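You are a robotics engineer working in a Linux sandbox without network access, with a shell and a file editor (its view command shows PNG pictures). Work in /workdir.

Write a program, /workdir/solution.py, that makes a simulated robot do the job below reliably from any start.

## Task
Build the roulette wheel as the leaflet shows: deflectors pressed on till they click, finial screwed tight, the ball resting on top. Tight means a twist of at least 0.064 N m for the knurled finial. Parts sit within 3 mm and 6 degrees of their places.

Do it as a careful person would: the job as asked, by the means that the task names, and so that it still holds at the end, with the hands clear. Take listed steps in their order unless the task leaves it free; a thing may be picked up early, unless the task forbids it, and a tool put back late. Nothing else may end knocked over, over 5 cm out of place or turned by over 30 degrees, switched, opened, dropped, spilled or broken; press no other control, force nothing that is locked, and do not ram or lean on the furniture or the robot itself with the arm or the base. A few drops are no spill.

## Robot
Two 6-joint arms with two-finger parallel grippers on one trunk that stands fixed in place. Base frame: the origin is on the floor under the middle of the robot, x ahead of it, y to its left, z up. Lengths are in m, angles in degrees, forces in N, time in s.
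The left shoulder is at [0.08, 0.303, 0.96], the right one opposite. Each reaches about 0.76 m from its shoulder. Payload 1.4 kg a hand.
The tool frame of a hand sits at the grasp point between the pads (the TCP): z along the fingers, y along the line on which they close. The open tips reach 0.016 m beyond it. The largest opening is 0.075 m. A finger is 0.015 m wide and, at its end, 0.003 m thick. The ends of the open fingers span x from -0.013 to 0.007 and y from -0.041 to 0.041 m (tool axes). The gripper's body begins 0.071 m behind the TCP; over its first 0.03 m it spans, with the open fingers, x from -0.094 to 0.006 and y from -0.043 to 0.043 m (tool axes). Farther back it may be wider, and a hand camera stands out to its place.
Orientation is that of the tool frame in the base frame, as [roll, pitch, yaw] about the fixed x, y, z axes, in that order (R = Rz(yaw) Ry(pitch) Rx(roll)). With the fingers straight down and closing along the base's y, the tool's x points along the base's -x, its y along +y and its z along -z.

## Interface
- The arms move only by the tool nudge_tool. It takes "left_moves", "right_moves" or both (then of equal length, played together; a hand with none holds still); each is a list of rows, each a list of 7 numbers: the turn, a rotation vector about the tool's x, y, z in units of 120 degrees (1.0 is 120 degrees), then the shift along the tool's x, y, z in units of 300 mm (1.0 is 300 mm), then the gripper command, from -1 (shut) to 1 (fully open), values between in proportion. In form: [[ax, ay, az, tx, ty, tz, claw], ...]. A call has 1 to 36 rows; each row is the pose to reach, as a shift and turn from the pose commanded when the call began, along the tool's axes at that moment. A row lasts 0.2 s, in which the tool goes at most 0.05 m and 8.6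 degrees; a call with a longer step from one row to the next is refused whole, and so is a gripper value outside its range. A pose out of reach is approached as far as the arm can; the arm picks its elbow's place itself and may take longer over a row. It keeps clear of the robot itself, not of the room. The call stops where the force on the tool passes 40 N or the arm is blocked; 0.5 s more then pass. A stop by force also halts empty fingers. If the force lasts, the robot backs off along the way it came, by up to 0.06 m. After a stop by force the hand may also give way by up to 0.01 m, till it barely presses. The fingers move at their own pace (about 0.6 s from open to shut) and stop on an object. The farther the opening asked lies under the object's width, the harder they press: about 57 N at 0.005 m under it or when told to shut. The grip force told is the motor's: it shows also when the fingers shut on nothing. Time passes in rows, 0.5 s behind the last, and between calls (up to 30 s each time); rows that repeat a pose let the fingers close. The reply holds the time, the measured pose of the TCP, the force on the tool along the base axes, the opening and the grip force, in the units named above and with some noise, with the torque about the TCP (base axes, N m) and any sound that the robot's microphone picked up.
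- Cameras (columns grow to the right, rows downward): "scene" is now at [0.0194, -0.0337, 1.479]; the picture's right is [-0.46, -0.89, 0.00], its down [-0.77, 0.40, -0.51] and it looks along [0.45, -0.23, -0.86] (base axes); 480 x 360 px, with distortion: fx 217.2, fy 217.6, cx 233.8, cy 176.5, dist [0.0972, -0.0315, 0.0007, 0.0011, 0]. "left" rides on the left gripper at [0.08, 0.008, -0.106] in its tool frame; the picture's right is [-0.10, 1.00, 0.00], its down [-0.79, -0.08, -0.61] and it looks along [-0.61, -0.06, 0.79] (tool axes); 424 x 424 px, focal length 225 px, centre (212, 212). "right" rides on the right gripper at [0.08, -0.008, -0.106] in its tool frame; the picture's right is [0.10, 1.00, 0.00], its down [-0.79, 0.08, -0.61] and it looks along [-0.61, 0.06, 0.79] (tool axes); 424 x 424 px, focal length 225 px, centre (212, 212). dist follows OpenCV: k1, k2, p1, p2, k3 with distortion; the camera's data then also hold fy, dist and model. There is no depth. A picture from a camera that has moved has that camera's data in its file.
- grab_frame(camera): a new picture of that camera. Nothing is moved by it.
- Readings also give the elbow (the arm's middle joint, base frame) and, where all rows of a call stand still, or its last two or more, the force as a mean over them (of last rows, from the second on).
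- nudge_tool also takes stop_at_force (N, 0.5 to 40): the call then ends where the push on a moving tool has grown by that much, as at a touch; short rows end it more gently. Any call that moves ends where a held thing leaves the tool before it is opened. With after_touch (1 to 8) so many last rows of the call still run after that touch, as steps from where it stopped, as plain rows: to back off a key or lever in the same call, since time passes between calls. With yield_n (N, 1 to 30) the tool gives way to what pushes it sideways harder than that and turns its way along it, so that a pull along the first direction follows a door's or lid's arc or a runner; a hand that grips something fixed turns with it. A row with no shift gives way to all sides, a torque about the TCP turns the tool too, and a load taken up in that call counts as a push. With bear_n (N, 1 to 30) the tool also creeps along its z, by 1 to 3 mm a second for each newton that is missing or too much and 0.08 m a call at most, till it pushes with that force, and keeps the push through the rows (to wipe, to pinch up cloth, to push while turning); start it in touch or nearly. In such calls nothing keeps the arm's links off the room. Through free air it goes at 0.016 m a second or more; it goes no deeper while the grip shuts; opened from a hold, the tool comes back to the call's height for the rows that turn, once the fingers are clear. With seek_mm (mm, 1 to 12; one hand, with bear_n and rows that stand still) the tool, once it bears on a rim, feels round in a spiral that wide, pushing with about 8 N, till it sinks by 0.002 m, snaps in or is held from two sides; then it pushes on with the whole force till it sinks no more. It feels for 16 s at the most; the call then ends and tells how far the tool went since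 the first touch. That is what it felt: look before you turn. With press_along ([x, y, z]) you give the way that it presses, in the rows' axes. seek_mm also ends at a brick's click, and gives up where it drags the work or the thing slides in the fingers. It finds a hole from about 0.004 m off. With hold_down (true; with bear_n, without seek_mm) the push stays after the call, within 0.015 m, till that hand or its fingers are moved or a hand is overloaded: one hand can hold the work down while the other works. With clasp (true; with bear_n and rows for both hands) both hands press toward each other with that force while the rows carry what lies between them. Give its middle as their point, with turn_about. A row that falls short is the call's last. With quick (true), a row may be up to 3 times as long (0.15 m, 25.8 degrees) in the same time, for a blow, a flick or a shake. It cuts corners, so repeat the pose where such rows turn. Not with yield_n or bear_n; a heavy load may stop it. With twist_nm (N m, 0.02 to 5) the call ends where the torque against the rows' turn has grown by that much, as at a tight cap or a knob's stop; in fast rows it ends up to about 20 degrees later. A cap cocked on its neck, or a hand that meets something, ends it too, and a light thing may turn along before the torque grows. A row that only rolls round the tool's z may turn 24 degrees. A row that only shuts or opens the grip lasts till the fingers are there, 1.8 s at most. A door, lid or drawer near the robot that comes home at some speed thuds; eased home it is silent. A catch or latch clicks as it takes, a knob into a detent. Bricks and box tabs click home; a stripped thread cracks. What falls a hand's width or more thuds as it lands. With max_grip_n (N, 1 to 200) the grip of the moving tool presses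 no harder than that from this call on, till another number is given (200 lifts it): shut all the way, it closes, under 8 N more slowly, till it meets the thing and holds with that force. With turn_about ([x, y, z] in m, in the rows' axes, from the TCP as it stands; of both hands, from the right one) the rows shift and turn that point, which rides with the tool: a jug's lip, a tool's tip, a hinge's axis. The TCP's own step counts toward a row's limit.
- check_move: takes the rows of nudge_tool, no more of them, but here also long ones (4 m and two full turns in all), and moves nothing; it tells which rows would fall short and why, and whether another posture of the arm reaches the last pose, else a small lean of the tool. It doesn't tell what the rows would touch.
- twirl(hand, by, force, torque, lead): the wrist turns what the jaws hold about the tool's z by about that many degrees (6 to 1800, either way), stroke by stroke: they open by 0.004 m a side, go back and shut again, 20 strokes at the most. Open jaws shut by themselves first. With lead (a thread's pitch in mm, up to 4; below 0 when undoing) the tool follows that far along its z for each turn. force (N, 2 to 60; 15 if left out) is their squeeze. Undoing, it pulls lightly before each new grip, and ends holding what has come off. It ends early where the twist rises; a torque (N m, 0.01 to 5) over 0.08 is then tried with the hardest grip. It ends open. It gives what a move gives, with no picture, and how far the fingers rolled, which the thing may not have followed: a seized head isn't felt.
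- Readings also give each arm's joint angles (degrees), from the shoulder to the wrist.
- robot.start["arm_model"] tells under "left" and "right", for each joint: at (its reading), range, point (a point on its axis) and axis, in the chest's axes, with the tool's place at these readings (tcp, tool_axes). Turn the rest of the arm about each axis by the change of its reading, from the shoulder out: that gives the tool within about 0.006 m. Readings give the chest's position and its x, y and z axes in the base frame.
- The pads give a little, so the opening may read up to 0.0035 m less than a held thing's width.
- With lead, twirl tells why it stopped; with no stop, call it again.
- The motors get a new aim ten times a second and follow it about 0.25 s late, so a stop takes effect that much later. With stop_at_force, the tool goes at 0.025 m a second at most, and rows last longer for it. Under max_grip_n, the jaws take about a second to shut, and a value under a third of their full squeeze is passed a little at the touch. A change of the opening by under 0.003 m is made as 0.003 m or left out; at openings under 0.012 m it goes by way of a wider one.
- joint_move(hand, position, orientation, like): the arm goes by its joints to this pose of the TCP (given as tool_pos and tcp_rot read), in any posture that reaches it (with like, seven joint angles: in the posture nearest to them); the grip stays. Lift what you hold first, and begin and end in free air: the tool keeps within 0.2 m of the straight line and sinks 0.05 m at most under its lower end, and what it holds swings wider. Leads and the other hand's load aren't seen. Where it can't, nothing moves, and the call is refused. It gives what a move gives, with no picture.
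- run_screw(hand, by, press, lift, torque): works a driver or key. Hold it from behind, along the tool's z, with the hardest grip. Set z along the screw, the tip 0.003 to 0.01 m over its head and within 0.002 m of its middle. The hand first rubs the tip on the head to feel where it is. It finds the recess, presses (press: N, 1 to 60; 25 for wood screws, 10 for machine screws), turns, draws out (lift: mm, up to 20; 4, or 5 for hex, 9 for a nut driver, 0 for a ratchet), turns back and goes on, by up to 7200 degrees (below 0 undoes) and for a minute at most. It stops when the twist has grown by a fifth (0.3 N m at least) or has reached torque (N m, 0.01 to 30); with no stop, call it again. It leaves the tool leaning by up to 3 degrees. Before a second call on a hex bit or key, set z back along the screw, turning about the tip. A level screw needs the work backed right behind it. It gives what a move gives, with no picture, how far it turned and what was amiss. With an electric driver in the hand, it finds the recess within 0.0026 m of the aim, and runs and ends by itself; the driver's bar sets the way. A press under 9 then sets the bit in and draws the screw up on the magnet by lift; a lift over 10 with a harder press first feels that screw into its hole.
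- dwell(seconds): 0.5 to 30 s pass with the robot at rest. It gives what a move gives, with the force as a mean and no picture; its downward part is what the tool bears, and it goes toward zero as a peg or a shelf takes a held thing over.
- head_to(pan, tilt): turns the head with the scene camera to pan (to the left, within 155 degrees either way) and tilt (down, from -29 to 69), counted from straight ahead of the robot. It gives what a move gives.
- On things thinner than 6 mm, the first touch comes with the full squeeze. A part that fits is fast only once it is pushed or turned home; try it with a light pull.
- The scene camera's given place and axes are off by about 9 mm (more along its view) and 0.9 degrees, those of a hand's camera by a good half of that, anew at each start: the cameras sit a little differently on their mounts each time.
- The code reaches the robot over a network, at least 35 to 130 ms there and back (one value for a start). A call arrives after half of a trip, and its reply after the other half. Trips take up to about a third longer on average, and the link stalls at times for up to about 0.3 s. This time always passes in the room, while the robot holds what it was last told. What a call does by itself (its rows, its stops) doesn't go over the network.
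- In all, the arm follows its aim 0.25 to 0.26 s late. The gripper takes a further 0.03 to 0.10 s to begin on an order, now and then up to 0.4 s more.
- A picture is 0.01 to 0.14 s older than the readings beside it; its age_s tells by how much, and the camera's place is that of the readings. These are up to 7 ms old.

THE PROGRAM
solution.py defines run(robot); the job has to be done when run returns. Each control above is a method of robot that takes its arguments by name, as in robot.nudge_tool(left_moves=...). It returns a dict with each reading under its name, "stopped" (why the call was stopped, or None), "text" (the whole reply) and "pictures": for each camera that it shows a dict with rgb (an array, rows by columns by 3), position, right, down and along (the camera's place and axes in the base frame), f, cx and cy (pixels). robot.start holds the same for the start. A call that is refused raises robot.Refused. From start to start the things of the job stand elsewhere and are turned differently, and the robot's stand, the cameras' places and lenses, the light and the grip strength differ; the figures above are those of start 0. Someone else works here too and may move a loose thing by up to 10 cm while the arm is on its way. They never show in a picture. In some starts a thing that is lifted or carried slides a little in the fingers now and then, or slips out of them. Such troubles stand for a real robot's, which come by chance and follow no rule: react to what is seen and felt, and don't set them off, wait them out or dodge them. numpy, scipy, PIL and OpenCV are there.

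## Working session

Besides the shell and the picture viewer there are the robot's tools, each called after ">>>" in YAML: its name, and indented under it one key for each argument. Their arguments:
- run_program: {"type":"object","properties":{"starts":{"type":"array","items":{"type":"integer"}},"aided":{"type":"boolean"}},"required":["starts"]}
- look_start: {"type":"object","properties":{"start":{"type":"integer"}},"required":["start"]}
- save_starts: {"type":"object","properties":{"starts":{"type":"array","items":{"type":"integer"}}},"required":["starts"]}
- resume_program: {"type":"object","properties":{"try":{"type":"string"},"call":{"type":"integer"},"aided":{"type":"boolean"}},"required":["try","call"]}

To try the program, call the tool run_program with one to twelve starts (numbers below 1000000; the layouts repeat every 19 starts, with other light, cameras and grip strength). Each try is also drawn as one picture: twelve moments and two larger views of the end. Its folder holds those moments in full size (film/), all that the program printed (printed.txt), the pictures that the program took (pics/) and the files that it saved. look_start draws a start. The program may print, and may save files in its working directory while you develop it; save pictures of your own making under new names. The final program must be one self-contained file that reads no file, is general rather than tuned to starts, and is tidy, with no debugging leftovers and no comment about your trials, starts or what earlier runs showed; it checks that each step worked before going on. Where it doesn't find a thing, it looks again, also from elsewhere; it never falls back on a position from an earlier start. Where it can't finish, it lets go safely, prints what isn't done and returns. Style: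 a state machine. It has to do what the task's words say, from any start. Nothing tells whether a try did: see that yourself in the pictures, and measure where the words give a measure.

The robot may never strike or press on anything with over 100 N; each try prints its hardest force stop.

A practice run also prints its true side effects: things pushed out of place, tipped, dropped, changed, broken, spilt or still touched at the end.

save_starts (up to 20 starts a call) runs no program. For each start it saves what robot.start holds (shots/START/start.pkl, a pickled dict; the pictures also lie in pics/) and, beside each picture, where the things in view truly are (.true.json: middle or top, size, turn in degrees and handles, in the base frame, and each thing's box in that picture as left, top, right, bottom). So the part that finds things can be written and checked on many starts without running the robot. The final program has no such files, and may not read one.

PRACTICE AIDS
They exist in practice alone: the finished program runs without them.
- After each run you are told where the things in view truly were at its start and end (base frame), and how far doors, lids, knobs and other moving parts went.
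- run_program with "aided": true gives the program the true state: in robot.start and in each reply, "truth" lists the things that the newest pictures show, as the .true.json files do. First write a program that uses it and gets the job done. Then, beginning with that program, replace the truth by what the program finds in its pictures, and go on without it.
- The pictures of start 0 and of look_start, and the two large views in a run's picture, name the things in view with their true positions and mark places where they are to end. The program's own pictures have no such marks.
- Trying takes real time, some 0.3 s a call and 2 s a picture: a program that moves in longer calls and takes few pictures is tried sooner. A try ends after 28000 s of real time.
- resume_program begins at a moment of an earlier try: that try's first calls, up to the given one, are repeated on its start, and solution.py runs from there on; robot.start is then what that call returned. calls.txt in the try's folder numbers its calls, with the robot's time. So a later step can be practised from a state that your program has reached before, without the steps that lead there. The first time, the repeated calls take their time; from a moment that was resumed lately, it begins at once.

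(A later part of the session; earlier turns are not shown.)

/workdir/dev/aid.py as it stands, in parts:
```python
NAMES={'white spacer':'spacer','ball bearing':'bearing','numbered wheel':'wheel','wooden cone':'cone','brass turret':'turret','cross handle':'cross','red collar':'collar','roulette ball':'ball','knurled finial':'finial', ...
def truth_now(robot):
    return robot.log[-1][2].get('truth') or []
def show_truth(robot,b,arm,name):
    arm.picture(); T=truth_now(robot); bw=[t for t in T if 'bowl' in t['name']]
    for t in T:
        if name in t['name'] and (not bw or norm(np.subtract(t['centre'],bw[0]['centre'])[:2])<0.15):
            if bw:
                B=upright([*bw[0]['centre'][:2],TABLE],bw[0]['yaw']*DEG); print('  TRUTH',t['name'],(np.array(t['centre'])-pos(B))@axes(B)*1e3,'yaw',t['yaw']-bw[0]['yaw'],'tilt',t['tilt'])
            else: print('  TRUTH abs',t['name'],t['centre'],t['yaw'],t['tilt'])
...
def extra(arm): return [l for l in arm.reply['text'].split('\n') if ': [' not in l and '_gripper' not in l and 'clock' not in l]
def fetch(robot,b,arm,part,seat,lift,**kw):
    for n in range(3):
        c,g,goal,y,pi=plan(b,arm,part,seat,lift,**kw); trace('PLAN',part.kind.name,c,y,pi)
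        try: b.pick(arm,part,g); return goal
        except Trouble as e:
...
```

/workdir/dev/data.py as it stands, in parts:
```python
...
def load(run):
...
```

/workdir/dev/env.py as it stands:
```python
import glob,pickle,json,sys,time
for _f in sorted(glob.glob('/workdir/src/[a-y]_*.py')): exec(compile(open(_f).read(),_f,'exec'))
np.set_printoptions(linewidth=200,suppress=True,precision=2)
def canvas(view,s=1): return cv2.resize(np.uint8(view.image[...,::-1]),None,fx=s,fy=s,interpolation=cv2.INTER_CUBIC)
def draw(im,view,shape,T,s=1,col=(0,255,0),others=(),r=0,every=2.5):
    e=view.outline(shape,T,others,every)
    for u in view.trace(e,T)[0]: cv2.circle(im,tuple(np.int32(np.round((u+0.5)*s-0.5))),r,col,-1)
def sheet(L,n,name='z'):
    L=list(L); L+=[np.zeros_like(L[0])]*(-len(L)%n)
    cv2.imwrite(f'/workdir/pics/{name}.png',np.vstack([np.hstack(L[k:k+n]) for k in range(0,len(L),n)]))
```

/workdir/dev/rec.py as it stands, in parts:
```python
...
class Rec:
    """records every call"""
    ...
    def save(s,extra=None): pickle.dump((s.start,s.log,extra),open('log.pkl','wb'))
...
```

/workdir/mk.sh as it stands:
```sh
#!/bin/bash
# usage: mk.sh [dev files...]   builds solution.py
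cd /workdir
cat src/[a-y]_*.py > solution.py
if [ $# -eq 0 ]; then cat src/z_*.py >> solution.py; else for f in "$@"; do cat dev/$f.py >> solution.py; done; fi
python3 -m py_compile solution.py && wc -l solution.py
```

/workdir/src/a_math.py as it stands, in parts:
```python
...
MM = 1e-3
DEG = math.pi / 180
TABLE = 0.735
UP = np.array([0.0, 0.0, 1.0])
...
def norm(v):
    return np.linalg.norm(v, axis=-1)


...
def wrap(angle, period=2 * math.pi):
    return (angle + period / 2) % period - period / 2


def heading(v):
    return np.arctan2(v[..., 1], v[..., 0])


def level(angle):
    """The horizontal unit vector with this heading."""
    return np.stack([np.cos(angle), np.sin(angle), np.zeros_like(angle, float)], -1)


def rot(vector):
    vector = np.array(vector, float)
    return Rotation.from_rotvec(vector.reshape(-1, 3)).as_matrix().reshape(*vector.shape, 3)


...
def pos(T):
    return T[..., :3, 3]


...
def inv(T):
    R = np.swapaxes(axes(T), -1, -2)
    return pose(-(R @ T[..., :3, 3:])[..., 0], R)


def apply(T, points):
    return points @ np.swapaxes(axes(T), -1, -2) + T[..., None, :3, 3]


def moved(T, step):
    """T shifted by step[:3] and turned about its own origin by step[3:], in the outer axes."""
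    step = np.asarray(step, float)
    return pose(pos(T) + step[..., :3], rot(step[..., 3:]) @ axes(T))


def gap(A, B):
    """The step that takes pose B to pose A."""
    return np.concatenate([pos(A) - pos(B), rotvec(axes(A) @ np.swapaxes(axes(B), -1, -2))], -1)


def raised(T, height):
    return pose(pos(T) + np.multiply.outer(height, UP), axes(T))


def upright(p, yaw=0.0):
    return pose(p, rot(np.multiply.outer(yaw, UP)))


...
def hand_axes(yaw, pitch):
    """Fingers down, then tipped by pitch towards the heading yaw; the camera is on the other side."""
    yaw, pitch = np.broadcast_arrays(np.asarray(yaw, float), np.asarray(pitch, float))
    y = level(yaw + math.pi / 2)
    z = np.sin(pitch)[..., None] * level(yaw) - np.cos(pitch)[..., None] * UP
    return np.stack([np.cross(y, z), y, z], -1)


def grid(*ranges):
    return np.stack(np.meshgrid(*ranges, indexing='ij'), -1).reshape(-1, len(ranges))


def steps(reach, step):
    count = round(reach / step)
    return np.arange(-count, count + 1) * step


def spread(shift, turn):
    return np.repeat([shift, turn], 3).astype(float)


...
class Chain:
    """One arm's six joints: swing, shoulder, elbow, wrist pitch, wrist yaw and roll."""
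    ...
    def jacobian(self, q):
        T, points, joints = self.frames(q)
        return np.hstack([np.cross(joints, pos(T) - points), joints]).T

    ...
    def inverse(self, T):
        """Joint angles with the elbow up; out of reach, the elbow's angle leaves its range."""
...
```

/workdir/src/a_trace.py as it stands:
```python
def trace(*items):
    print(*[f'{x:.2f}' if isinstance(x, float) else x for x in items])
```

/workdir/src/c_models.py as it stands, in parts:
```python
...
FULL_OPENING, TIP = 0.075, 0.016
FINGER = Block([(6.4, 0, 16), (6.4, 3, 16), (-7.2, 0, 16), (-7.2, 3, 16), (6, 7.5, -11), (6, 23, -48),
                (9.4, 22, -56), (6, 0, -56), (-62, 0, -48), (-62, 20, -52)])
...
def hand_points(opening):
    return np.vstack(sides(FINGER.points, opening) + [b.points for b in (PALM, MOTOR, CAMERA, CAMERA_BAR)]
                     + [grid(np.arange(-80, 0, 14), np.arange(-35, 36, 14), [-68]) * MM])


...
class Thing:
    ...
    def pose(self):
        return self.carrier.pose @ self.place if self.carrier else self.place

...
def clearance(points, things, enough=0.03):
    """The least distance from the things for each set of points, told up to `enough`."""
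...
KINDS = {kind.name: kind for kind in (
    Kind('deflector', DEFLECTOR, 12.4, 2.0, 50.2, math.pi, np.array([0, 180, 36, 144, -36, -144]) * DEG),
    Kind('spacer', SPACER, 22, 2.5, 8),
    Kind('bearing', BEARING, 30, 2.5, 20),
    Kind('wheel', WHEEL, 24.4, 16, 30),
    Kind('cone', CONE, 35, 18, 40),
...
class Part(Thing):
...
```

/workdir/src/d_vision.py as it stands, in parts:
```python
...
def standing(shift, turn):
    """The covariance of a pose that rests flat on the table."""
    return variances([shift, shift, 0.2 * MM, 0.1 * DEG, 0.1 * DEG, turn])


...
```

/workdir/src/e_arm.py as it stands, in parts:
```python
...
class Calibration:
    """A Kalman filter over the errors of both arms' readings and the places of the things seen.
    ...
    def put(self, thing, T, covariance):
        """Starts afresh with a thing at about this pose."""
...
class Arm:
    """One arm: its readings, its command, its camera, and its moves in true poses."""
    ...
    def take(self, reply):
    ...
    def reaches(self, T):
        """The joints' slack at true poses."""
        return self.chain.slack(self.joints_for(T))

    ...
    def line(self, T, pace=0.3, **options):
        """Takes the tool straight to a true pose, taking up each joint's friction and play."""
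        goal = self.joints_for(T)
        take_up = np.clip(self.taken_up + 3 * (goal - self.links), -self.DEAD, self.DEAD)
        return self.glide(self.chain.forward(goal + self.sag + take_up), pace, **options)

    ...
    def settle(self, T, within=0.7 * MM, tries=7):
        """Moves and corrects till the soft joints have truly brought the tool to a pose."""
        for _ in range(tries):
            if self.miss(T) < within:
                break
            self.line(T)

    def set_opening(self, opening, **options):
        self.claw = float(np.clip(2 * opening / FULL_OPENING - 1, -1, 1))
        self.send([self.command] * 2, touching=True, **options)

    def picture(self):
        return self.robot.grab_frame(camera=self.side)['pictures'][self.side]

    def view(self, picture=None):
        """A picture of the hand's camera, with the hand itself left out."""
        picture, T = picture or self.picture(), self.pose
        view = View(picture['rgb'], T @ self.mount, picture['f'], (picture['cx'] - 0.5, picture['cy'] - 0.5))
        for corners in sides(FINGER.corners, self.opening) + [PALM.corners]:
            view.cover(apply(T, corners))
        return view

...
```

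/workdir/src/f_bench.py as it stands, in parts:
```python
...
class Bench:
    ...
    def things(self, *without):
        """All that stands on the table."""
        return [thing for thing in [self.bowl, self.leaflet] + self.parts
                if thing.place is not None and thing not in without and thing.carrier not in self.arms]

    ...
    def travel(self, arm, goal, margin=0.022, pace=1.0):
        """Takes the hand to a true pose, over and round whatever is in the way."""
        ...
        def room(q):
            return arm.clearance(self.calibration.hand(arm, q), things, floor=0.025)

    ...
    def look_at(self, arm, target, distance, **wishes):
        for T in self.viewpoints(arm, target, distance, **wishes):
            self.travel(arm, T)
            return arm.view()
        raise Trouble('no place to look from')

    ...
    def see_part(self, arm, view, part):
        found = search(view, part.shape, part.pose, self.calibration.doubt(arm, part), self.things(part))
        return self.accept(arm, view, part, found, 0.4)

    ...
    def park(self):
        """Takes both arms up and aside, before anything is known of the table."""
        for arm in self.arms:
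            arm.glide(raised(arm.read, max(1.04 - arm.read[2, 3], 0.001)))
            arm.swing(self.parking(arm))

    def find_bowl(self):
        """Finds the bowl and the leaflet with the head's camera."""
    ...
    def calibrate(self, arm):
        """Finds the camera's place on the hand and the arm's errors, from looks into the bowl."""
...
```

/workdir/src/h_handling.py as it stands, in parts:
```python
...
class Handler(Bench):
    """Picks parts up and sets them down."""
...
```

```bash
cd /workdir; tail -5 runs/021_start4/calls.txt; python3 - <<'E'
import pickle
st,log,_=pickle.load(open('/workdir/runs/021_start4/log.pkl','rb'))
print(log[-3][2]['text'])
E
cat > dev/x7.py <<'E'

def run(robot):
    robot=Rec(robot)
    try:
        st=dict(robot.start); p0=robot.grab_frame(camera='right'); st['pictures']=p0['pictures']; robot.start=st
        cal=Calibration(); cal.errors[:]=0
        arm=Arm(robot,'right',cal); arm.claw=-1.0
        R0=arm.read.copy()
        print('start',pos(R0)*1e3,arm.force)
        for tq in (0.07,0.1,0.1,0.13,0.16,0.2,0.3,0.45,0.7):
            arm.take(robot.twirl(hand='right',by=60,force=20,torque=tq,lead=1.0)); trace('TWIRL',tq,gap(arm.read,R0)/spread(MM,DEG),arm.reply['right_ft_torque'],arm.opening,extra(arm)); show_truth(robot,None,arm,'finial'); print('   bowl',[t['yaw'] for t in truth_now(robot) if 'bowl' in t['name']])
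    except Exception: traceback.print_exc()
    robot.save()
E
./mk.sh rec aid x7
```

```text
296 654.9 s grab_frame
297 655.0 s grab_frame
298 682.9 s twirl
299 683.0 s grab_frame
300 683.1 s grab_frame
clock: 682.9
left_tool_pos: [0.1752, 0.4658, 1.0673]
left_tcp_rot: [-179.9, 20.1, -125.1]
left_force: [-0.2, 0.1, 0.1]
left_mean force: [-0.26, -0.03, 0.05]
left_ft_torque: [-0.04, 0.01, 0.01]
left_gripper_width: 0.075
left_gripper_force: 0.0
left_joint angles: [-55.4, -20.2, 0.0, 100.6, 79.5, 89.7, -0.5]
left_elbow: [0.0199, 0.241, 1.2081]
right_tool_pos: [0.3616, -0.3375, 0.8654]
right_tcp_rot: [-179.7, -3.2, 145.2]
right_force: [0.0, 0.8, 0.0]
right_mean force: [-0.73, 0.45, -0.3]
right_ft_torque: [0.01, -0.03, -0.03]
right_gripper_width: 0.0396
right_gripper_force: 0.1
right_joint angles: [-11.0, 23.3, 0.0, 103.7, 56.1, 89.0, 23.8]
right_elbow: [0.182, -0.324, 1.202]
chest position: [-0.0001, -0.0001, 0.9602]
chest axes: [[1.0, 0.0, 0.0], [0.0, 1.0, 0.0], [0.0, 0.0, 1.0]]
head pan, tilt: [-28.9, 50.0]
fingers rolled: 83.0
strokes: 3
stopped: the twist at the wrist rose to the torque asked for
1250 solution.py
```

>>> resume_program:
  try: "021_start4"
  call: 300
  aided: true

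```text
start 4: the program ran to its end; ended at 834 s after 19 calls; force stops 0; side effects: none; picture: runs/022_start4/film.png
truly, at the start (base frame, m): roulette bowl middle [0.363, -0.339, 0.797], turned -93.0 degrees; white spacer middle [0.286, -0.638, 0.741], turned -160.0 degrees; ball bearing middle [0.267, -0.579, 0.74], turned -45.0 degrees; numbered wheel middle [0.463, -0.694, 0.752], turned -60.0 degrees; wooden cone middle [0.464, -0.06, 0.749], turned -73.0 degrees; brass turret middle [0.315, -0.086, 0.747], turned -178.0 degrees; cross handle middle [0.594, -0.045, 0.74], turned 119.0 degrees; red collar middle [0.44, 0.036, 0.738], turned -97.0 degrees; roulette ball middle [0.295, -0.522, 0.753], turned -90.0 degrees; knurled finial middle [0.497, -0.157, 0.747], turned -26.0 degrees; diamond deflector middle [0.39, 0.034, 0.74], turned -121.0 degrees; diamond deflector middle [0.365, -0.117, 0.74], turned -111.0 degrees; diamond deflector middle [0.353, 0.169, 0.74], turned 51.0 degrees; diamond deflector middle [0.406, 0.092, 0.74], turned 135.0 degrees; ball stand middle [0.295, -0.522, 0.741], turned -90.0 degrees; brown chip carrier middle [0.506, 0.72, 0.87], turned -60.0 degrees
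truly, at the end (base frame, m): roulette bowl middle [0.363, -0.339, 0.797], turned -93.0 degrees; numbered wheel middle [0.363, -0.339, 0.782], turned -33.0 degrees; wooden cone middle [0.363, -0.338, 0.789], turned -23.0 degrees; brass turret middle [0.363, -0.339, 0.816], turned 145.0 degrees; cross handle middle [0.363, -0.339, 0.834], turned 88.0 degrees; red collar middle [0.363, -0.339, 0.843], turned 107.0 degrees; roulette ball middle [0.295, -0.522, 0.753], turned -90.0 degrees; knurled finial middle [0.363, -0.339, 0.86], turned 17.0 degrees; diamond deflector middle [0.39, 0.034, 0.74], turned -121.0 degrees; diamond deflector middle [0.365, -0.117, 0.74], turned -111.0 degrees; diamond deflector middle [0.353, 0.169, 0.74], turned 51.0 degrees; diamond deflector middle [0.406, 0.092, 0.74], turned 135.0 degrees; ball stand middle [0.295, -0.522, 0.741], turned -90.0 degrees; roulette leaflet middle [0.698, -0.339, 0.868], turned -84.0 degrees; price card middle [0.528, 0.675, 0.96], turned -62.0 degrees
start [ 361.6 -337.3  865.6] [-1.   0.7 -0.6]
TWIRL 0.07 [ 0.7  -0.8  -0.3  -0.04 -0.22 -2.41] [-0.05, 0.02, -0.02] 0.04 ['fingers rolled: 0.0', 'strokes: 2', 'stopped: the twist at the wrist rose to the torque asked for']
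  TRUTH knurled finial [  0.   0. 125.] yaw 111.0 tilt 0
   bowl [-93.0]
TWIRL 0.10 [ 0.4  -0.3  -0.3  -0.14 -0.02 -6.89] [0.0, -0.02, -0.05] 0.04 ['fingers rolled: 0.0', 'strokes: 2', 'stopped: the twist at the wrist rose to the torque asked for']
  TRUTH knurled finial [  0.   0. 125.] yaw 112.0 tilt 0
   bowl [-93.0]
TWIRL 0.10 [ -0.1   -0.1   -0.8   -1.07   0.47 -17.74] [0.01, -0.01, -0.04] 0.04 ['fingers rolled: 0.0', 'strokes: 2', 'stopped: the twist at the wrist rose to the torque asked for']
  TRUTH knurled finial [  0.   0. 125.] yaw 112.0 tilt 0
   bowl [-93.0]
TWIRL 0.13 [  0.1   -0.2   -0.7   -0.85   0.15 -20.96] [-0.01, -0.02, 0.03] 0.04 ['fingers rolled: 0.0', 'strokes: 2', 'stopped: the twist at the wrist rose to the torque asked for']
  TRUTH knurled finial [  0.   0. 125.] yaw 110.0 tilt 0
   bowl [-93.0]
TWIRL 0.16 [  0.5   -0.3   -1.    -0.93  -0.48 -22.09] [0.01, 0.04, -0.01] 0.04 ['fingers rolled: 0.0', 'strokes: 2', 'stopped: the twist at the wrist rose to the torque asked for']
  TRUTH knurled finial [  0.   0. 125.] yaw 110.0 tilt 0
   bowl [-93.0]
TWIRL 0.20 [ -0.4    1.5   -1.5   -0.78  -0.05 -23.77] [0.03, -0.03, -0.01] 0.07 ['fingers rolled: 0.0', 'strokes: 2', 'stopped: the twist at the wrist rose to the torque asked for']
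  TRUTH knurled finial [  0.   0. 125.] yaw 110.0 tilt 0
   bowl [-93.0]
TWIRL 0.30 [  0.2    1.2   -3.9   -1.06   0.64 -20.44] [-0.02, 0.03, 0.01] 0.06 ['fingers rolled: 60.0', 'strokes: 2']
  TRUTH knurled finial [  0.   0. 125.] yaw 110.0 tilt 0
   bowl [-93.0]
TWIRL 0.45 [  0.4    1.2   -4.6   -0.88   0.97 -17.43] [-0.01, -0.04, 0.04] 0.06 ['fingers rolled: 60.0', 'strokes: 2']
  TRUTH knurled finial [  0.   0. 125.] yaw 110.0 tilt 0
   bowl [-93.0]
TWIRL 0.70 [  0.5    2.5   -5.3   -3.94   2.66 -77.25] [-0.01, 0.06, 0.01] 0.04 ['fingers rolled: 60.0', 'strokes: 1']
  TRUTH knurled finial [  0.   0. 125.] yaw 110.0 tilt 0
   bowl [-93.0]
```

```bash
cd /workdir; for r in 016 017 018 019; do echo == $r; awk '/PLAN spacer/,/PLAN cone/' runs/${r}_start4/printed.txt | grep -E "PLAN|DOWN|TRUTH|aligned|OPEN|gripped" | cut -c1-130; done
```

```text
== 016
== 017
PLAN spacer 0.01 100.00 0.00
gripped 20.40 54.20 [ 0.86  0.1  -0.02  0.04  0.03 -0.05]
aligned 124.00 [-0.41  0.97 -0.7   0.05  0.12  0.03]
aligned 115.00 [-0.2   0.97  8.4   0.04  0.25  0.09]
DOWN 106.00 [ -0.24   1.02 106.07   0.02  -0.04   0.06] [-0.5  0.2  0.2] 
DOWN 96.00 [ 0.36  0.01 96.79  0.02 -0.03  0.05] [0.2 0.7 1.9] 
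DOWN 86.00 [ 0.4  -0.08 86.38  0.04  0.16  0.04] [-1.   0.7 -0.5] 
DOWN 66.50 [ 0.36 -0.13 66.63  0.06  0.26  0.03] [0.2 0.7 0.7] 
DOWN 47.00 [ 0.31 -0.09 46.77  0.09  0.46  0.01] [-0.4  0.1  0.9] 
DOWN 27.50 [ 0.21 -0.05 29.45  0.08  0.36  0.02] [-0.1 -0.3  2.7] 
OPEN 
  TRUTH white spacer [-1.   -0.05 14.  ] yaw -21.0 tilt 0
PLAN bearing 0.01 350.00 0.00
gripped 28.30 54.20 [ 1.55  0.2   0.61 -0.12  0.07 -0.11]
aligned 112.00 [-1.63 -0.8  -0.9  -0.15  0.11 -0.03]
aligned 103.00 [-1.35 -0.77  8.22 -0.14  0.37 -0.01]
DOWN 94.00 [ 0.3   0.2  93.97 -0.19 -0.02 -0.01] [1.1 0.3 0.9] 
DOWN 84.00 [-0.79  0.34 86.34 -0.14  0.37  0.02] [0.8 0.1 1.9] 
DOWN 74.00 [-0.56  0.28 83.77 -0.18  0.08  0.07] [ 0.5 -0.6  7.5] 
DOWN 54.50 [-0.58 -0.41 62.55 -0.13  0.38  0.09] [-0.7  2.1  7.5] 
DOWN 35.00 [-1.15  0.01 49.65  0.1   0.55  0.2 ] [-0.1  1.3 10.1] 
DOWN 15.50 [-1.26  0.25 29.29  0.1   0.55  0.01] [-1.5  0.7  9.7] 
OPEN 
  TRUTH ball bearing [ 0.  0. 59.] yaw 91.0 tilt 0
PLAN wheel 1.32 10.00 25.00
gripped 23.00 54.30 [-1.75 -0.52 -0.47 -0.13 -0.15  0.17]
aligned 102.00 [ 1.11 -0.47  0.3  -0.07  0.17  0.05]
aligned 93.00 [ 0.01  0.3  -0.13 -0.13  0.23  0.27]
DOWN 84.00 [-0.4   0.75 83.16  0.13  0.09  0.07] [-2.5  0.1 -1.8] 
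DOWN 74.00 [ 1.73 -0.89 74.32  0.18 -0.2  -0.21] [ 0.9  1.9 -1.5] 
DOWN 64.00 [ 1.01 -0.14 63.93  0.06 -0.26 -0.07] [-3.1 -0.3 -1.8] 
DOWN 42.67 [ 1.24 -0.15 42.42  0.07  0.06 -0.03] [ 0.1 -1.4 -1.6] 
DOWN 21.33 [ 1.3  -0.25 28.75  0.03  0.08  0.01] [-4.2  1.   9.6] 
DOWN 0.00 [ 1.15 -0.51 10.63 -0.18  0.04  0.  ] [-5.6  1.  13.8] 
OPEN 
  TRUTH numbered wheel [-0.05  1.   62.  ] yaw 68.0 tilt 0
PLAN cone 0.25 10.00 0.00
== 018
PLAN spacer 2.75 40.00 -10.00
gripped 20.70 54.20 [ 0.29 -0.57  0.04 -0.08 -0.12 -0.22]
aligned 128.00 [ 0.63  0.5  -0.15 -0.03  0.03  0.01]
aligned 119.00 [0.46 0.6  9.36 0.03 0.   0.1 ]
DOWN 110.00 [  0.24   0.58 109.84   0.06   0.06   0.2 ] [ 0.6 -0.4  1.3] 
DOWN 100.00 [ 0.21 -0.7  99.65  0.01 -0.16 -0.06] [-0.5  0.3  0.9] 
DOWN 90.00 [ 0.23 -0.5  89.55  0.01  0.3  -0.38] [ 0.5 -1.   0.1] 
DOWN 60.00 [ 0.25 -0.12 59.48  0.02  0.32 -0.17] [ 1.  -0.5  1.2] 
DOWN 30.00 [ 0.4  -0.07 31.14  0.08  0.37  0.4 ] [0.1 0.  2. ] 
DOWN 0.00 [-0.68  0.89 20.27  1.7   0.42 -0.28] [-0.5 -0.1 -0.6] 
DOWN -5.00 [ 0.07  0.04 19.39  1.47  0.3  -0.23] [-4.  -4.5 14.2] 
OPEN 
  TRUTH white spacer [ 0.  0. 14.] yaw -28.0 tilt 0
PLAN bearing 2.26 350.00 -10.00
gripped 28.30 53.50 [-0.2   0.19 -0.42 -0.02 -0.22  0.07]
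aligned 116.00 [-0.11  0.22 -0.53  0.17  0.22 -0.07]
aligned 107.00 [-0.09 -0.35  8.41  1.29  0.5  -0.2 ]
DOWN 98.00 [-0.21  0.28 97.32  0.07 -0.    0.2 ] [ 2.8 -1.6 -0.7] 
DOWN 88.00 [-0.37  0.44 88.91  0.   -0.2   0.12] [ 0.9 -0.4  0.6] 
DOWN 78.00 [ 0.    0.47 76.45  0.01 -0.19  0.11] [ 2.2 -0.4 -0.9] 
DOWN 52.00 [-0.29 -0.11 52.02  0.04 -0.12 -0.06] [0.7 1.1 0.2] 
DOWN 26.00 [-0.23  0.03 25.25  0.03 -0.18 -0.09] [-0.9  0.5  1.3] 
DOWN 0.00 [-0.05  0.87  8.09  1.07  0.16 -0.01] [ 0.5 -1.8  7. ] 
DOWN -5.00 [-0.07  0.89  7.79  1.07  0.15 -0.01] [ 0.  -3.8 11. ] 
DOWN -15.00 [ 0.14  0.82  7.59  1.07  0.16 -0.01] [-0.9 -4.  17.2] 
DOWN -25.00 [ 0.01  1.11  7.15  1.46  0.23 -0.2 ] [-0.3 -3.2 25.2] 
DOWN -35.00 [-0.33  1.25  6.22  1.55  0.34 -0.18] [-4.5 -4.1 31.1] 
OPEN 
  TRUTH ball bearing [-1.   -0.05 25.  ] yaw 20.0 tilt 0
PLAN wheel 1.28 10.00 20.00
== 019
PLAN spacer 0.01 100.00 0.00
gripped 20.40 54.20 [ 0.19  0.04 -0.81  0.01 -0.05 -0.04]
aligned 128.00 [-0.67  0.72 -0.33 -0.15  0.19  0.06]
aligned 119.00 [-0.32  0.96  9.06 -0.24  0.12  0.12]
DOWN 110.00 [  0.83  -0.2  110.04  -0.25   0.04   0.22] [-0.5  0.7  1.3] 
DOWN 106.00 [  0.49  -0.51 106.1   -0.22   0.24   0.22] [ 0.3  0.8 -0.2] 
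DOWN 103.00 [  1.48  -0.75 103.74  -0.26  -0.06   0.1 ] [-0.9 -0.4  0. ] 
DOWN 100.00 [-0.02 -0.64 99.22 -0.25  0.04  0.08] [1.1 0.3 0.4] 
DOWN 90.00 [ 0.49 -0.65 89.11 -0.24  0.04  0.05] [-0.2  0.8  1. ] 
DOWN 59.75 [ 0.57 -0.5  59.03 -0.21  0.25 -0.02] [0.7 0.4 1.1] 
DOWN 29.50 [ 0.7  -0.52 33.05 -0.16  0.56 -0.04] [ 0.3 -0.6  4.9] 
OPEN 
  TRUTH white spacer [-1.   -0.05 14.  ] yaw -20.0 tilt 0
PLAN bearing 0.01 350.00 0.00
gripped 28.30 53.10 [ 0.11 -0.13  0.25  0.07 -0.08  0.02]
aligned 116.00 [ 1.72 -1.07 -0.91 -0.03 -0.1   0.26]
aligned 107.00 [ 1.97 -1.29  8.13 -0.11 -0.24  0.25]
DOWN 98.00 [ 1.13 -0.64 97.29 -0.    0.25 -0.17] [ 0.4 -0.3 -0.7] 
DOWN 94.00 [ 1.36 -0.64 94.34 -0.05 -0.14 -0.17] [ 0.6 -0.7 -0.7] 
DOWN 91.00 [ 0.42 -0.3  91.87  0.09  0.24 -0.02] [-0.8 -1.6  0.6] 
DOWN 88.00 [ 0.07 -0.27 87.54  0.11  0.34  0.06] [ 0.4 -0.8  0. ] 
DOWN 78.00 [ 0.04 -0.7  77.66 -0.05  0.69 -0.13] [-0.6 -0.1  0.7] 
DOWN 47.75 [-0.32 -0.42 55.86 -0.02  0.7  -0.13] [-0.5 -0.2  6.1] 
DOWN 17.50 [-0.38 -0.31 30.84 -0.    0.82 -0.01] [ 0.9 -0.2 11.5] 
OPEN 
  TRUTH ball bearing [ 0.  0. 56.] yaw 91.0 tilt 0
PLAN wheel 1.28 10.00 20.00
gripped 23.00 53.90 [-0.17  0.23  0.36 -0.06 -0.16 -0.09]
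aligned 106.00 [ 4.32 -0.51  3.76 -0.32 -0.35 -0.14]
aligned 97.00 [ 0.62  0.44 -0.19 -0.07  0.17  0.31]
DOWN 88.00 [ 0.15  0.36 86.35  0.03  0.37  0.03] [ 1.9 -0.6 -0.9] 
DOWN 84.00 [ 1.07 -0.21 84.11 -0.04 -0.02  0.04] [ 1.1  0.6 -1.3] 
DOWN 81.00 [ 0.54 -0.05 80.49  0.09  0.06 -0.23] [-1.2  0.2 -1.4] 
DOWN 78.00 [ 1.68 -0.32 77.3  -0.   -0.02  0.21] [ 2.1  1.  -0.8] 
DOWN 68.00 [ 1.76 -0.   66.77  0.1  -0.02 -0.06] [-0.4 -0.1 -2.3] 
DOWN 34.00 [ 2.12 -0.88 33.19  0.08  0.11 -0.13] [-0.8  0.5  0. ] 
DOWN 0.00 [ 2.64 -0.84 12.46 -0.02  0.05  0.17] [-4.   0.9 12.7] 
DOWN -4.00 [ 3.95 -0.52 -2.08 -0.11  0.19  0.21] [-2.1 -0.6  6.3] 
OPEN 
  TRUTH numbered wheel [ 0.  0. 47.] yaw 60.0 tilt 0
PLAN cone 0.23 10.00 0.00
```

```bash
cd /workdir; cat > dev/t21.py <<'E'
exec(open('/workdir/dev/env.py').read())
import re
L={};cur=None
for l in open('/workdir/layouts.txt'):
    if l.startswith('---'): cur=int(l.split()[1]); L[cur]=[]
    else:
        m=re.match(r'\s+(.*?)\s+\[(.*?)\] \[(.*?)\] yaw (\S+) tilt (\S+)',l)
        L[cur].append((m[1],np.array(eval(m[2])),np.array(eval(m[3])),float(m[4]),float(m[5])))
if __name__=='__main__':
  for s,T in L.items():
    R=np.array([0.06,-0.3]);Lf=np.array([0.06,0.3])
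    print(s,' '.join(f"{n.split()[-1][:4]}:{norm(c[:2]-R):.2f}"+(f"/{norm(c[:2]-Lf):.2f}" if norm(c[:2]-Lf)<0.72 and norm(c[:2]-R)>0.5 else '') for n,c,_,y,t in T if 'stand' not in n and 'chip' not in n and 'card' not in n))
  for s in (2,6,7,13):
    print(s,[(n,c[:2],y) for n,c,_,y,t in L[s] if n.split()[-1] in('bowl','wheel','leaflet','spacer','bearing','ball')])
E
python3 dev/t21.py
```

```text
0 bowl:0.38 spac:0.44 bear:0.46 whee:0.57 cone:0.29 turr:0.43 hand:0.41 coll:0.57/0.60 ball:0.40 fini:0.55/0.67 defl:0.48 defl:0.56/0.51
1 bowl:0.34 spac:0.43 whee:0.55 cone:0.54/0.63 turr:0.54/0.52 hand:0.49 coll:0.57/0.51 ball:0.34 fini:0.41 defl:0.42 defl:0.37 defl:0.48 defl:0.35
2 bowl:0.56/0.56 spac:0.64 bear:0.54 whee:0.75 cone:0.48 turr:0.70/0.45 hand:0.64/0.40 coll:0.52/0.39 ball:0.62 fini:0.68/0.22 defl:0.68/0.33 defl:0.57/0.38 defl:0.58/0.24 defl:0.62/0.30 leaf:0.86/0.62
3 bowl:0.31 spac:0.42 whee:0.52 cone:0.35 turr:0.55/0.65 hand:0.43 coll:0.54/0.68 ball:0.28 fini:0.26 defl:0.35 defl:0.49 defl:0.52/0.38 defl:0.56/0.57 leaf:0.64
4 bowl:0.31 spac:0.41 bear:0.35 whee:0.56 cone:0.47 turr:0.33 hand:0.59/0.64 coll:0.51/0.46 ball:0.32 fini:0.46 defl:0.47 defl:0.36 defl:0.55/0.32 defl:0.52/0.40
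5 bowl:0.32 spac:0.40 bear:0.37 whee:0.57 cone:0.44 turr:0.32 hand:0.56/0.44 coll:0.40 ball:0.35 fini:0.59/0.58 defl:0.55/0.64 defl:0.51/0.70 defl:0.62/0.65 defl:0.53/0.66
6 bowl:0.55/0.51 spac:0.51/0.67 bear:0.55 whee:0.71 cone:0.54/0.29 turr:0.45 hand:0.68/0.38 coll:0.70/0.33 fini:0.78/0.40 defl:0.72/0.26 defl:0.71/0.49 defl:0.71/0.20 defl:0.62/0.21
7 bowl:0.58/0.57 spac:0.54 bear:0.56 whee:0.71 cone:0.51/0.34 turr:0.64/0.26 hand:0.77/0.37 coll:0.64/0.39 fini:0.61/0.33 defl:0.69/0.41 defl:0.66/0.35 defl:0.65/0.44 defl:0.59/0.41
8 bowl:0.37 spac:0.41 bear:0.33 whee:0.60 cone:0.38 turr:0.63/0.47 hand:0.61/0.45 coll:0.56/0.60 ball:0.38 fini:0.44 defl:0.53/0.62 defl:0.54/0.53 leaf:0.68
9 bowl:0.39 spac:0.48 bear:0.35 whee:0.64 cone:0.44 turr:0.58/0.67 hand:0.48 coll:0.53/0.56 ball:0.39 fini:0.35 defl:0.61/0.64 defl:0.39 defl:0.49
10 bowl:0.45 spac:0.40 bear:0.47 whee:0.60 cone:0.37 turr:0.51/0.47 hand:0.60/0.67 coll:0.51/0.58 ball:0.38 fini:0.60/0.61 defl:0.50 defl:0.60/0.44 defl:0.52/0.46
11 bowl:0.32 spac:0.30 bear:0.33 whee:0.55 cone:0.39 turr:0.54/0.60 hand:0.49 coll:0.47 ball:0.36 fini:0.46 defl:0.53/0.55 defl:0.58/0.45 defl:0.51/0.46
12 bowl:0.35 spac:0.41 bear:0.34 whee:0.53 cone:0.50 turr:0.58/0.45 hand:0.45 coll:0.47 ball:0.36 fini:0.35 defl:0.37 defl:0.54/0.48 defl:0.55/0.40 defl:0.39
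13 bowl:0.58/0.58 spac:0.60 bear:0.62 whee:0.73 cone:0.48 turr:0.58/0.23 hand:0.63/0.41 coll:0.73/0.36 fini:0.71/0.46 defl:0.78/0.42 defl:0.63/0.29 defl:0.66/0.33 defl:0.64/0.25
14 bowl:0.37 spac:0.34 bear:0.38 whee:0.52 cone:0.32 turr:0.45 hand:0.46 coll:0.63/0.64 ball:0.39 fini:0.56/0.68 defl:0.57/0.55 defl:0.39 defl:0.49 defl:0.50/0.46
15 bowl:0.33 spac:0.38 bear:0.45 whee:0.57 cone:0.32 turr:0.54/0.56 hand:0.47 coll:0.48 ball:0.38 fini:0.51/0.69 defl:0.56/0.64 defl:0.44 defl:0.45 leaf:0.64
16 bowl:0.37 spac:0.43 bear:0.36 whee:0.58 cone:0.37 turr:0.52/0.58 hand:0.47 coll:0.64/0.59 ball:0.38 fini:0.52/0.40 defl:0.57/0.69 defl:0.52/0.52 defl:0.56/0.64 defl:0.54/0.50
17 bowl:0.42 bear:0.36 whee:0.64 cone:0.57/0.64 turr:0.39 hand:0.53/0.64 coll:0.59/0.56 ball:0.44 fini:0.46 defl:0.54/0.50 defl:0.64/0.70 defl:0.63/0.52 defl:0.48
18 bowl:0.32 spac:0.40 bear:0.44 whee:0.50 cone:0.35 turr:0.47 hand:0.40 ball:0.30 fini:0.50/0.39 defl:0.55/0.51 defl:0.51/0.61 defl:0.64/0.60 defl:0.42 leaf:0.65
2 [('roulette bowl', array([0.54, 0.  ]), -45.0), ('white spacer', array([ 0.7 , -0.26]), 141.0), ('ball bearing', array([ 0.6 , -0.24]), 100.0), ('numbered wheel', array([ 0.79, -0.13]), -52.0), ('roulette ball', array([ 0.67, -0.19]), -46.0), ('roulette leaflet', array([0.68, 0.3 ]), -47.0)]
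6 [('roulette bowl', array([0.5 , 0.03]), -45.0), ('white spacer', array([ 0.55, -0.16]), -107.0), ('ball bearing', array([ 0.61, -0.23]), 77.0), ('numbered wheel', array([ 0.74, -0.07]), -43.0)]
7 [('roulette bowl', array([0.55, 0.01]), -48.0), ('white spacer', array([ 0.59, -0.2 ]), 129.0), ('ball bearing', array([ 0.62, -0.27]), -68.0), ('numbered wheel', array([ 0.76, -0.2 ]), 44.0)]
13 [('roulette bowl', array([ 0.55, -0.  ]), -45.0), ('white spacer', array([ 0.66, -0.28]), 37.0), ('ball bearing', array([ 0.68, -0.22]), 46.0), ('numbered wheel', array([ 0.77, -0.14]), -45.0)]
```

```bash
cd /workdir; cat > dev/x8.py <<'E'

def run(robot):
    robot=Rec(robot)
    try:
        b=Handler(robot); b.park(); b.find_bowl(); T=truth_now(robot); arm=b.arms[0]
        try: b.calibrate(arm)
        except Trouble as e: print(e); b.find_bowl(); T=truth_now(robot); b.calibrate(arm)
        tb=[t for t in T if 'bowl' in t['name']][0]; b.W=W=b.bowl.pose@inv(upright([*tb['centre'][:2],TABLE],tb['yaw']*DEG))
        for t in T:
            if t['name'] in NAMES:
                p=Part(KINDS[NAMES[t['name']]]); b.parts.append(p)
                b.calibration.put(p,W@upright([*t['centre'][:2],TABLE+(0.010 if p.kind.name=='ball' else 0)],t['yaw']*DEG),standing(3*MM,2*DEG if p.kind.period>0.2 else 0.1*DEG))
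        wheel=[p for p in b.parts if p.kind.name=='wheel'][0]
        v=b.look_at(arm,pos(wheel.pose),0.25); b.see_part(arm,v,wheel)
        c=pos(wheel.pose); radial=heading(c-arm.chain.base)
        arm.set_opening(0)
        a,yaw,pitch=grid(radial+math.pi+steps(60,10)*DEG,radial+steps(40,5)*DEG,np.arange(20,56,5)*DEG).T
        R=hand_axes(yaw,pitch); P=c+0.066*level(a)+0.010*UP
        H=pose(P-TIP*R[...,2]-0.0064*R[...,0],R)
        sl=arm.reaches(H); room=arm.clearance(H,b.things(wheel),opening=0)
        cost=np.where((sl>6*DEG)&(room>0.006),pitch+abs(wrap(a-radial-math.pi-40*DEG))*0.3,np.inf); k=cost.argmin(); print('choice',cost[k],a[k]/DEG,yaw[k]/DEG,pitch[k]/DEG,sl[k]/DEG,room[k]); H=H[k]
        b.travel(arm,raised(H,0.04)); arm.settle(raised(H,0.01),0.002); b.see_part(arm,arm.view(),wheel); show_truth(robot,b,arm,'wheel')
        print('CALLS',len(robot.log))
        for d in (0,-5,-10,-15):
            arm.line(raised(H,d*MM),touching=True); trace('PRESS',d,gap(arm.pose,H)/spread(MM,DEG),arm.force)
        for s in (10,20,30,40):
            arm.line(moved(H,[-0.3*s*MM,-s*MM,-15*MM,0,0,0]),touching=True); trace('DRAG',s,gap(arm.pose,H)/spread(MM,DEG),arm.force); arm.picture(); print([(t['centre'],t['yaw'],t['tilt']) for t in truth_now(robot) if 'wheel' in t['name']])
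        arm.line(raised(arm.pose,0.04))
    except Exception: traceback.print_exc()
    robot.save()
E
./mk.sh rec aid x8
```

```text
1267 solution.py
```

>>> run_program:
  starts: [2]
  aided: true

```text
start 2: the program ran to its end; ended at 57 s after 30 calls; force stops 0; side effects: none; picture: runs/023_start2/film.png
truly, at the start (base frame, m): roulette bowl middle [0.535, 0.002, 0.797], turned -45.0 degrees; white spacer middle [0.703, -0.256, 0.741], turned 141.0 degrees; ball bearing middle [0.602, -0.245, 0.74], turned 100.0 degrees; numbered wheel middle [0.789, -0.128, 0.752], turned -52.0 degrees; wooden cone middle [0.316, 0.107, 0.749], turned -19.0 degrees; brass turret middle [0.508, 0.237, 0.747], turned -134.0 degrees; cross handle middle [0.447, 0.208, 0.74], turned -48.0 degrees; red collar middle [0.393, 0.105, 0.738], turned -134.0 degrees; roulette ball middle [0.672, -0.194, 0.753], turned -46.0 degrees; knurled finial middle [0.272, 0.349, 0.747], turned -32.0 degrees; diamond deflector middle [0.389, 0.294, 0.74], turned 169.0 degrees; diamond deflector middle [0.406, 0.15, 0.74], turned 99.0 degrees; diamond deflector middle [0.287, 0.235, 0.74], turned -167.0 degrees; diamond deflector middle [0.353, 0.249, 0.74], turned 111.0 degrees; roulette leaflet middle [0.68, 0.302, 0.868], turned -47.0 degrees
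truly, at the end (base frame, m): roulette bowl middle [0.571, -0.049, 0.797], turned -45.0 degrees; white spacer middle [0.703, -0.256, 0.741], turned 141.0 degrees; ball bearing middle [0.602, -0.245, 0.74], turned 100.0 degrees; numbered wheel middle [0.789, -0.128, 0.752], turned -52.0 degrees; wooden cone middle [0.316, 0.107, 0.749], turned -19.0 degrees; brass turret middle [0.508, 0.237, 0.747], turned -134.0 degrees; cross handle middle [0.447, 0.208, 0.74], turned -48.0 degrees; red collar middle [0.393, 0.105, 0.738], turned -134.0 degrees; roulette ball middle [0.672, -0.194, 0.753], turned -46.0 degrees; knurled finial middle [0.272, 0.349, 0.747], turned -32.0 degrees; diamond deflector middle [0.389, 0.294, 0.74], turned 169.0 degrees; diamond deflector middle [0.406, 0.15, 0.74], turned 99.0 degrees; diamond deflector middle [0.287, 0.235, 0.74], turned -167.0 degrees; diamond deflector middle [0.353, 0.249, 0.74], turned 111.0 degrees; ball stand middle [0.672, -0.194, 0.741], turned -46.0 degrees; roulette leaflet middle [0.68, 0.302, 0.868], turned -47.0 degrees
see bowl 1.36 223 8.54 [-5.95 17.55  3.23 -2.29 -3.11  6.8 ]
see bowl 0.17 222 38.86 [17.55  0.26  1.09  0.88 -2.22 -0.56]
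see bowl 0.21 227 11.72 [ 5.33 -2.87  4.15  1.12 -1.61 -0.65]
see bowl 0.20 228 17.82 [ 7.49 -1.62  7.46  0.46 -0.87 -0.51]
the right camera did not see the bowl where it was
see bowl 1.34 224 8.09 [-7.24 13.43  4.14 -3.06 -3.07  5.97]
see bowl 1.31 194 2.43 [ 2.34  2.52  2.35 -0.11 -0.69  0.23]
see bowl 1.27 230 1.88 [ 1.44  1.17  0.06 -0.12 -0.1   0.05]
see bowl 1.29 216 1.78 [ 0.45  1.44  1.76  0.04 -0.12  0.13]
see wheel 0.61 185 1.43 [ 0.64 -1.01 -1.62 -0.32 -0.05  0.13]
choice inf 133.68457312144704 -26.31542687855297 20.0 -79.8125265187745 0.009766718577881472
Traceback (most recent call last):
  File "solution.py", line 1259, in run
    b.travel(arm,raised(H,0.04)); arm.settle(raised(H,0.01),0.002); b.see_part(arm,arm.view(),wheel); show_truth(robot,b,arm,'wheel')
    ~~~~~~~~^^^^^^^^^^^^^^^^^^^^
  File "solution.py", line 1006, in travel
    raise Trouble('a pose is out of reach')
<run_path>.Trouble: a pose is out of reach
```

```bash
cd /workdir; python3 - <<'E'
s=open('dev/x8.py').read()
a=s.index("        a,yaw,pitch=grid"); b=s.index("        b.travel(arm,raised(H,0.04))")
s=s[:a]+'''        a,yaw,pitch,roll=grid(radial+math.pi+steps(40,20)*DEG,radial+steps(20,10)*DEG,np.arange(30,71,5)*DEG,steps(90,30)*DEG).T
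        R=hand_axes(yaw,pitch)@rot(np.outer(roll,UP)); P=c+0.066*level(a)+0.010*UP
        H=pose(P-TIP*R[...,2],R); low=apply(H,hand_points(0))[:,:2*len(FINGER.points),2].min(-1); H=raised(H,P[:,2]-low)
        sl=arm.reaches(H); room=arm.clearance(H,b.things(wheel),opening=0)
        cost=np.where((sl>8*DEG)&(room>0.008),pitch+0.2*abs(roll)+abs(wrap(a-radial-math.pi-40*DEG))*0.1,np.inf); k=cost.argmin(); print('choice',cost[k],a[k]/DEG,yaw[k]/DEG,pitch[k]/DEG,roll[k]/DEG,sl[k]/DEG,room[k]); H=H[k]
'''+s[b:]
s=s.replace("        arm.line(raised(arm.pose,0.04))\n","""        arm.line(raised(arm.pose,0.04))
        for pitch in (75,60):
            H=pose([0.62,-0.46,TABLE+0.12],hand_axes(-16*DEG,pitch*DEG)); b.travel(arm,H); arm.settle(H)
            arm.line(raised(H,-0.125),pace=0.2,stop_at_force=6,touching=True); P=apply(arm.pose,hand_points(0)); trace('CAM',pitch,(pos(arm.pose)[2]-TABLE)/MM,(P[:,2].min()-TABLE)/MM,arm.force,arm.reply['stopped']); arm.line(H)
""")
open('dev/x8.py','w').write(s)
E
./mk.sh rec aid x8
```

```text
1270 solution.py
```

>>> run_program:
  starts: [2]
  aided: true

```text
start 2: the program ran to its end; ended at 100 s after 57 calls; force stops 0; side effects: none; picture: runs/024_start2/film.png
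truly, at the start (base frame, m): roulette bowl middle [0.535, 0.002, 0.797], turned -45.0 degrees; white spacer middle [0.703, -0.256, 0.741], turned 141.0 degrees; ball bearing middle [0.602, -0.245, 0.74], turned 100.0 degrees; numbered wheel middle [0.789, -0.128, 0.752], turned -52.0 degrees; wooden cone middle [0.316, 0.107, 0.749], turned -19.0 degrees; brass turret middle [0.508, 0.237, 0.747], turned -134.0 degrees; cross handle middle [0.447, 0.208, 0.74], turned -48.0 degrees; red collar middle [0.393, 0.105, 0.738], turned -134.0 degrees; roulette ball middle [0.672, -0.194, 0.753], turned -46.0 degrees; knurled finial middle [0.272, 0.349, 0.747], turned -32.0 degrees; diamond deflector middle [0.389, 0.294, 0.74], turned 169.0 degrees; diamond deflector middle [0.406, 0.15, 0.74], turned 99.0 degrees; diamond deflector middle [0.287, 0.235, 0.74], turned -167.0 degrees; diamond deflector middle [0.353, 0.249, 0.74], turned 111.0 degrees; roulette leaflet middle [0.68, 0.302, 0.868], turned -47.0 degrees
truly, at the end (base frame, m): roulette bowl middle [0.554, 0.071, 0.797], turned -42.0 degrees; white spacer middle [0.703, -0.256, 0.741], turned 141.0 degrees; ball bearing middle [0.602, -0.245, 0.74], turned 100.0 degrees; numbered wheel middle [0.789, -0.128, 0.752], turned -52.0 degrees; wooden cone middle [0.316, 0.107, 0.749], turned -19.0 degrees; brass turret middle [0.508, 0.237, 0.747], turned -134.0 degrees; cross handle middle [0.447, 0.208, 0.74], turned -48.0 degrees; red collar middle [0.393, 0.105, 0.738], turned -134.0 degrees; roulette ball middle [0.672, -0.194, 0.753], turned -46.0 degrees; knurled finial middle [0.272, 0.349, 0.747], turned -32.0 degrees; diamond deflector middle [0.389, 0.294, 0.74], turned 169.0 degrees; diamond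 deflector middle [0.406, 0.15, 0.74], turned 99.0 degrees; diamond deflector middle [0.287, 0.235, 0.74], turned -167.0 degrees; diamond deflector middle [0.353, 0.249, 0.74], turned 111.0 degrees; ball stand middle [0.672, -0.194, 0.741], turned -46.0 degrees
see bowl 1.33 215 29.88 [ 4.34 77.97  1.88 -2.54 -2.8   9.14]
see bowl 1.36 194 45.42 [16.38  9.3   5.74  0.36 -0.92  0.09]
see bowl 1.25 204 54.26 [13.92  6.64  1.14 -0.46  0.36  0.07]
see bowl 1.29 219 31.39 [14.41  9.36  4.37  0.58 -0.07 -0.04]
the right camera did not see the bowl where it was
see bowl 1.28 235 7.44 [-4.87 19.5   4.53 -2.83 -3.62  8.98]
see bowl 1.26 227 3.01 [ 4.21  1.48  3.66  0.24 -0.86 -0.09]
see bowl 1.24 240 0.83 [ 0.93  1.13  0.5   0.09 -0.07  0.04]
see bowl 1.24 225 0.27 [ 0.4   0.48  0.51  0.11 -0.06  0.02]
see wheel 0.72 256 1.64 [ 1.59 -1.61 -2.45 -0.13 -0.01 -0.09]
choice 0.8552113334772214 193.53747348046582 3.537473480465818 45.0 0.0 9.22587747356656 0.010071702415426431
see wheel 0.76 194 25.12 [ -4.81  -1.58 -10.42  -0.52   1.21   0.16]
CALLS 34
PRESS 0 [ 3.94  1.4   7.13  0.17 -1.58  0.06] [-4.7 -1.2  1.2]
PRESS -5 [ 7.11  2.41  7.03  0.48 -2.17 -0.07] [ 0.1  0.3 -0.1]
PRESS -10 [ 9.28  2.83  6.89  0.63 -2.64 -0.06] [2.3 1.2 1.6]
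PRESS -15 [13.65  4.03  6.28  1.   -3.95 -0.05] [-4.5 -1.5  2.7]
DRAG 10 [ 8.14 -1.    5.17  1.16 -3.7   0.52] [2.1 1.3 1.8]
[([0.789, -0.128, 0.752], -52.0, 0)]
DRAG 20 [  6.05 -17.91   5.17   0.62  -3.67  -0.16] [7.  2.1 0.8]
[([0.789, -0.128, 0.752], -52.0, 0)]
DRAG 30 [  2.15 -26.77   4.19   0.52  -3.76  -0.21] [2.7 1.1 1.7]
[([0.789, -0.128, 0.752], -52.0, 0)]
DRAG 40 [ -7.76 -39.41  -5.43   0.14  -2.1   -0.29] [2.8 0.9 0.3]
[([0.789, -0.128, 0.752], -52.0, 0)]
CAM 75 -4.88 -76.17 [-0.8  0.4  0.9] None
CAM 60 -4.20 -42.10 [-2.3  0.8  2.7] None
```

```bash
cd /workdir; ls runs/024_start2/pics | grep png; cat > dev/t22.py <<'E'
exec(open('/workdir/dev/env.py').read())
X=[];Y=[]
for run in ('017_start4','018_start4','019_start4','024_start2'):
    st,log,_=pickle.load(open(f'/workdir/runs/{run}/log.pkl','rb'))
    ch=Chain(np.add(st['chest position'],[0.06,-0.3,0]))
    def read(r): return pose(r['right_tool_pos'],Rotation.from_euler('xyz',r['right_tcp_rot'],degrees=True).as_matrix())
    cmd=read(st); prev=None
    for n,kw,r,_ in log:
        if n=='twirl': break
        if n=='nudge_tool' and 'right_moves' in kw:
            row=np.array(kw['right_moves'][-1]); cmd=cmd@pose(row[3:6]*0.3,rot(row[:3]*120*DEG))
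            if r['stopped']: cmd=read(r); prev=None; continue
            q=ch.inverse(read(r)); d=ch.inverse(cmd)-q; tau=ch.jacobian(q).T@np.hstack([r['right_force'],r['right_ft_torque']])
            if prev is not None and norm(q-prev[0])<6*DEG: X.append(d-prev[1]); Y.append(tau-prev[2])
            prev=(q,d,tau)
X,Y=np.array(X),np.array(Y)
for j in range(6):
    big=abs(X[:,j])>0.3*DEG
    k=(X[big,j]@Y[big,j])/(X[big,j]@X[big,j]); print(j,big.sum(),k,np.std(Y[big,j]-k*X[big,j]),np.std(Y[big,j]),np.corrcoef(X[big,j],Y[big,j])[0,1])
E
python3 dev/t22.py; python3 - <<'E'
import cv2,glob,numpy as np
f=sorted(glob.glob('/workdir/runs/024_start2/pics/*right.png'))[-6:-3]+sorted(glob.glob('/workdir/runs/024_start2/pics/*right.png'))[-1:]
L=[cv2.imread(x)[::-1,::-1] for x in f]; cv2.imwrite('/workdir/pics/z.png',np.hstack(L)); print(f)
E
```

```text
000_left.png
000_right.png
000_scene.png
007_scene.png
010_right.png
012_right.png
015_right.png
017_right.png
021_scene.png
024_right.png
026_right.png
029_right.png
031_right.png
035_right.png
041_right.png
042_right.png
049_right.png
052_right.png
054_right.png
056_right.png
0 22 -14.590614557775181 0.30173877012937217 0.3163462974588277 -0.30045184145013354
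1 146 -53.798535737627944 0.849741361545559 1.2674918219599756 -0.7419897877815451
2 150 -20.581562656995526 1.0551788746543738 1.09422421283299 -0.26475159641084284
3 166 -12.500976008386491 0.731614426885486 0.7857890872126879 -0.3648738420401087
4 22 -9.240159721742803 0.11423898259977479 0.13369013744658312 -0.5195831209076637
5 45 -2.9986832787455207 0.11944936955918523 0.121453579596539 -0.18105766419604025
['/workdir/runs/024_start2/pics/041_right.png', '/workdir/runs/024_start2/pics/042_right.png', '/workdir/runs/024_start2/pics/049_right.png', '/workdir/runs/024_start2/pics/056_right.png']
```

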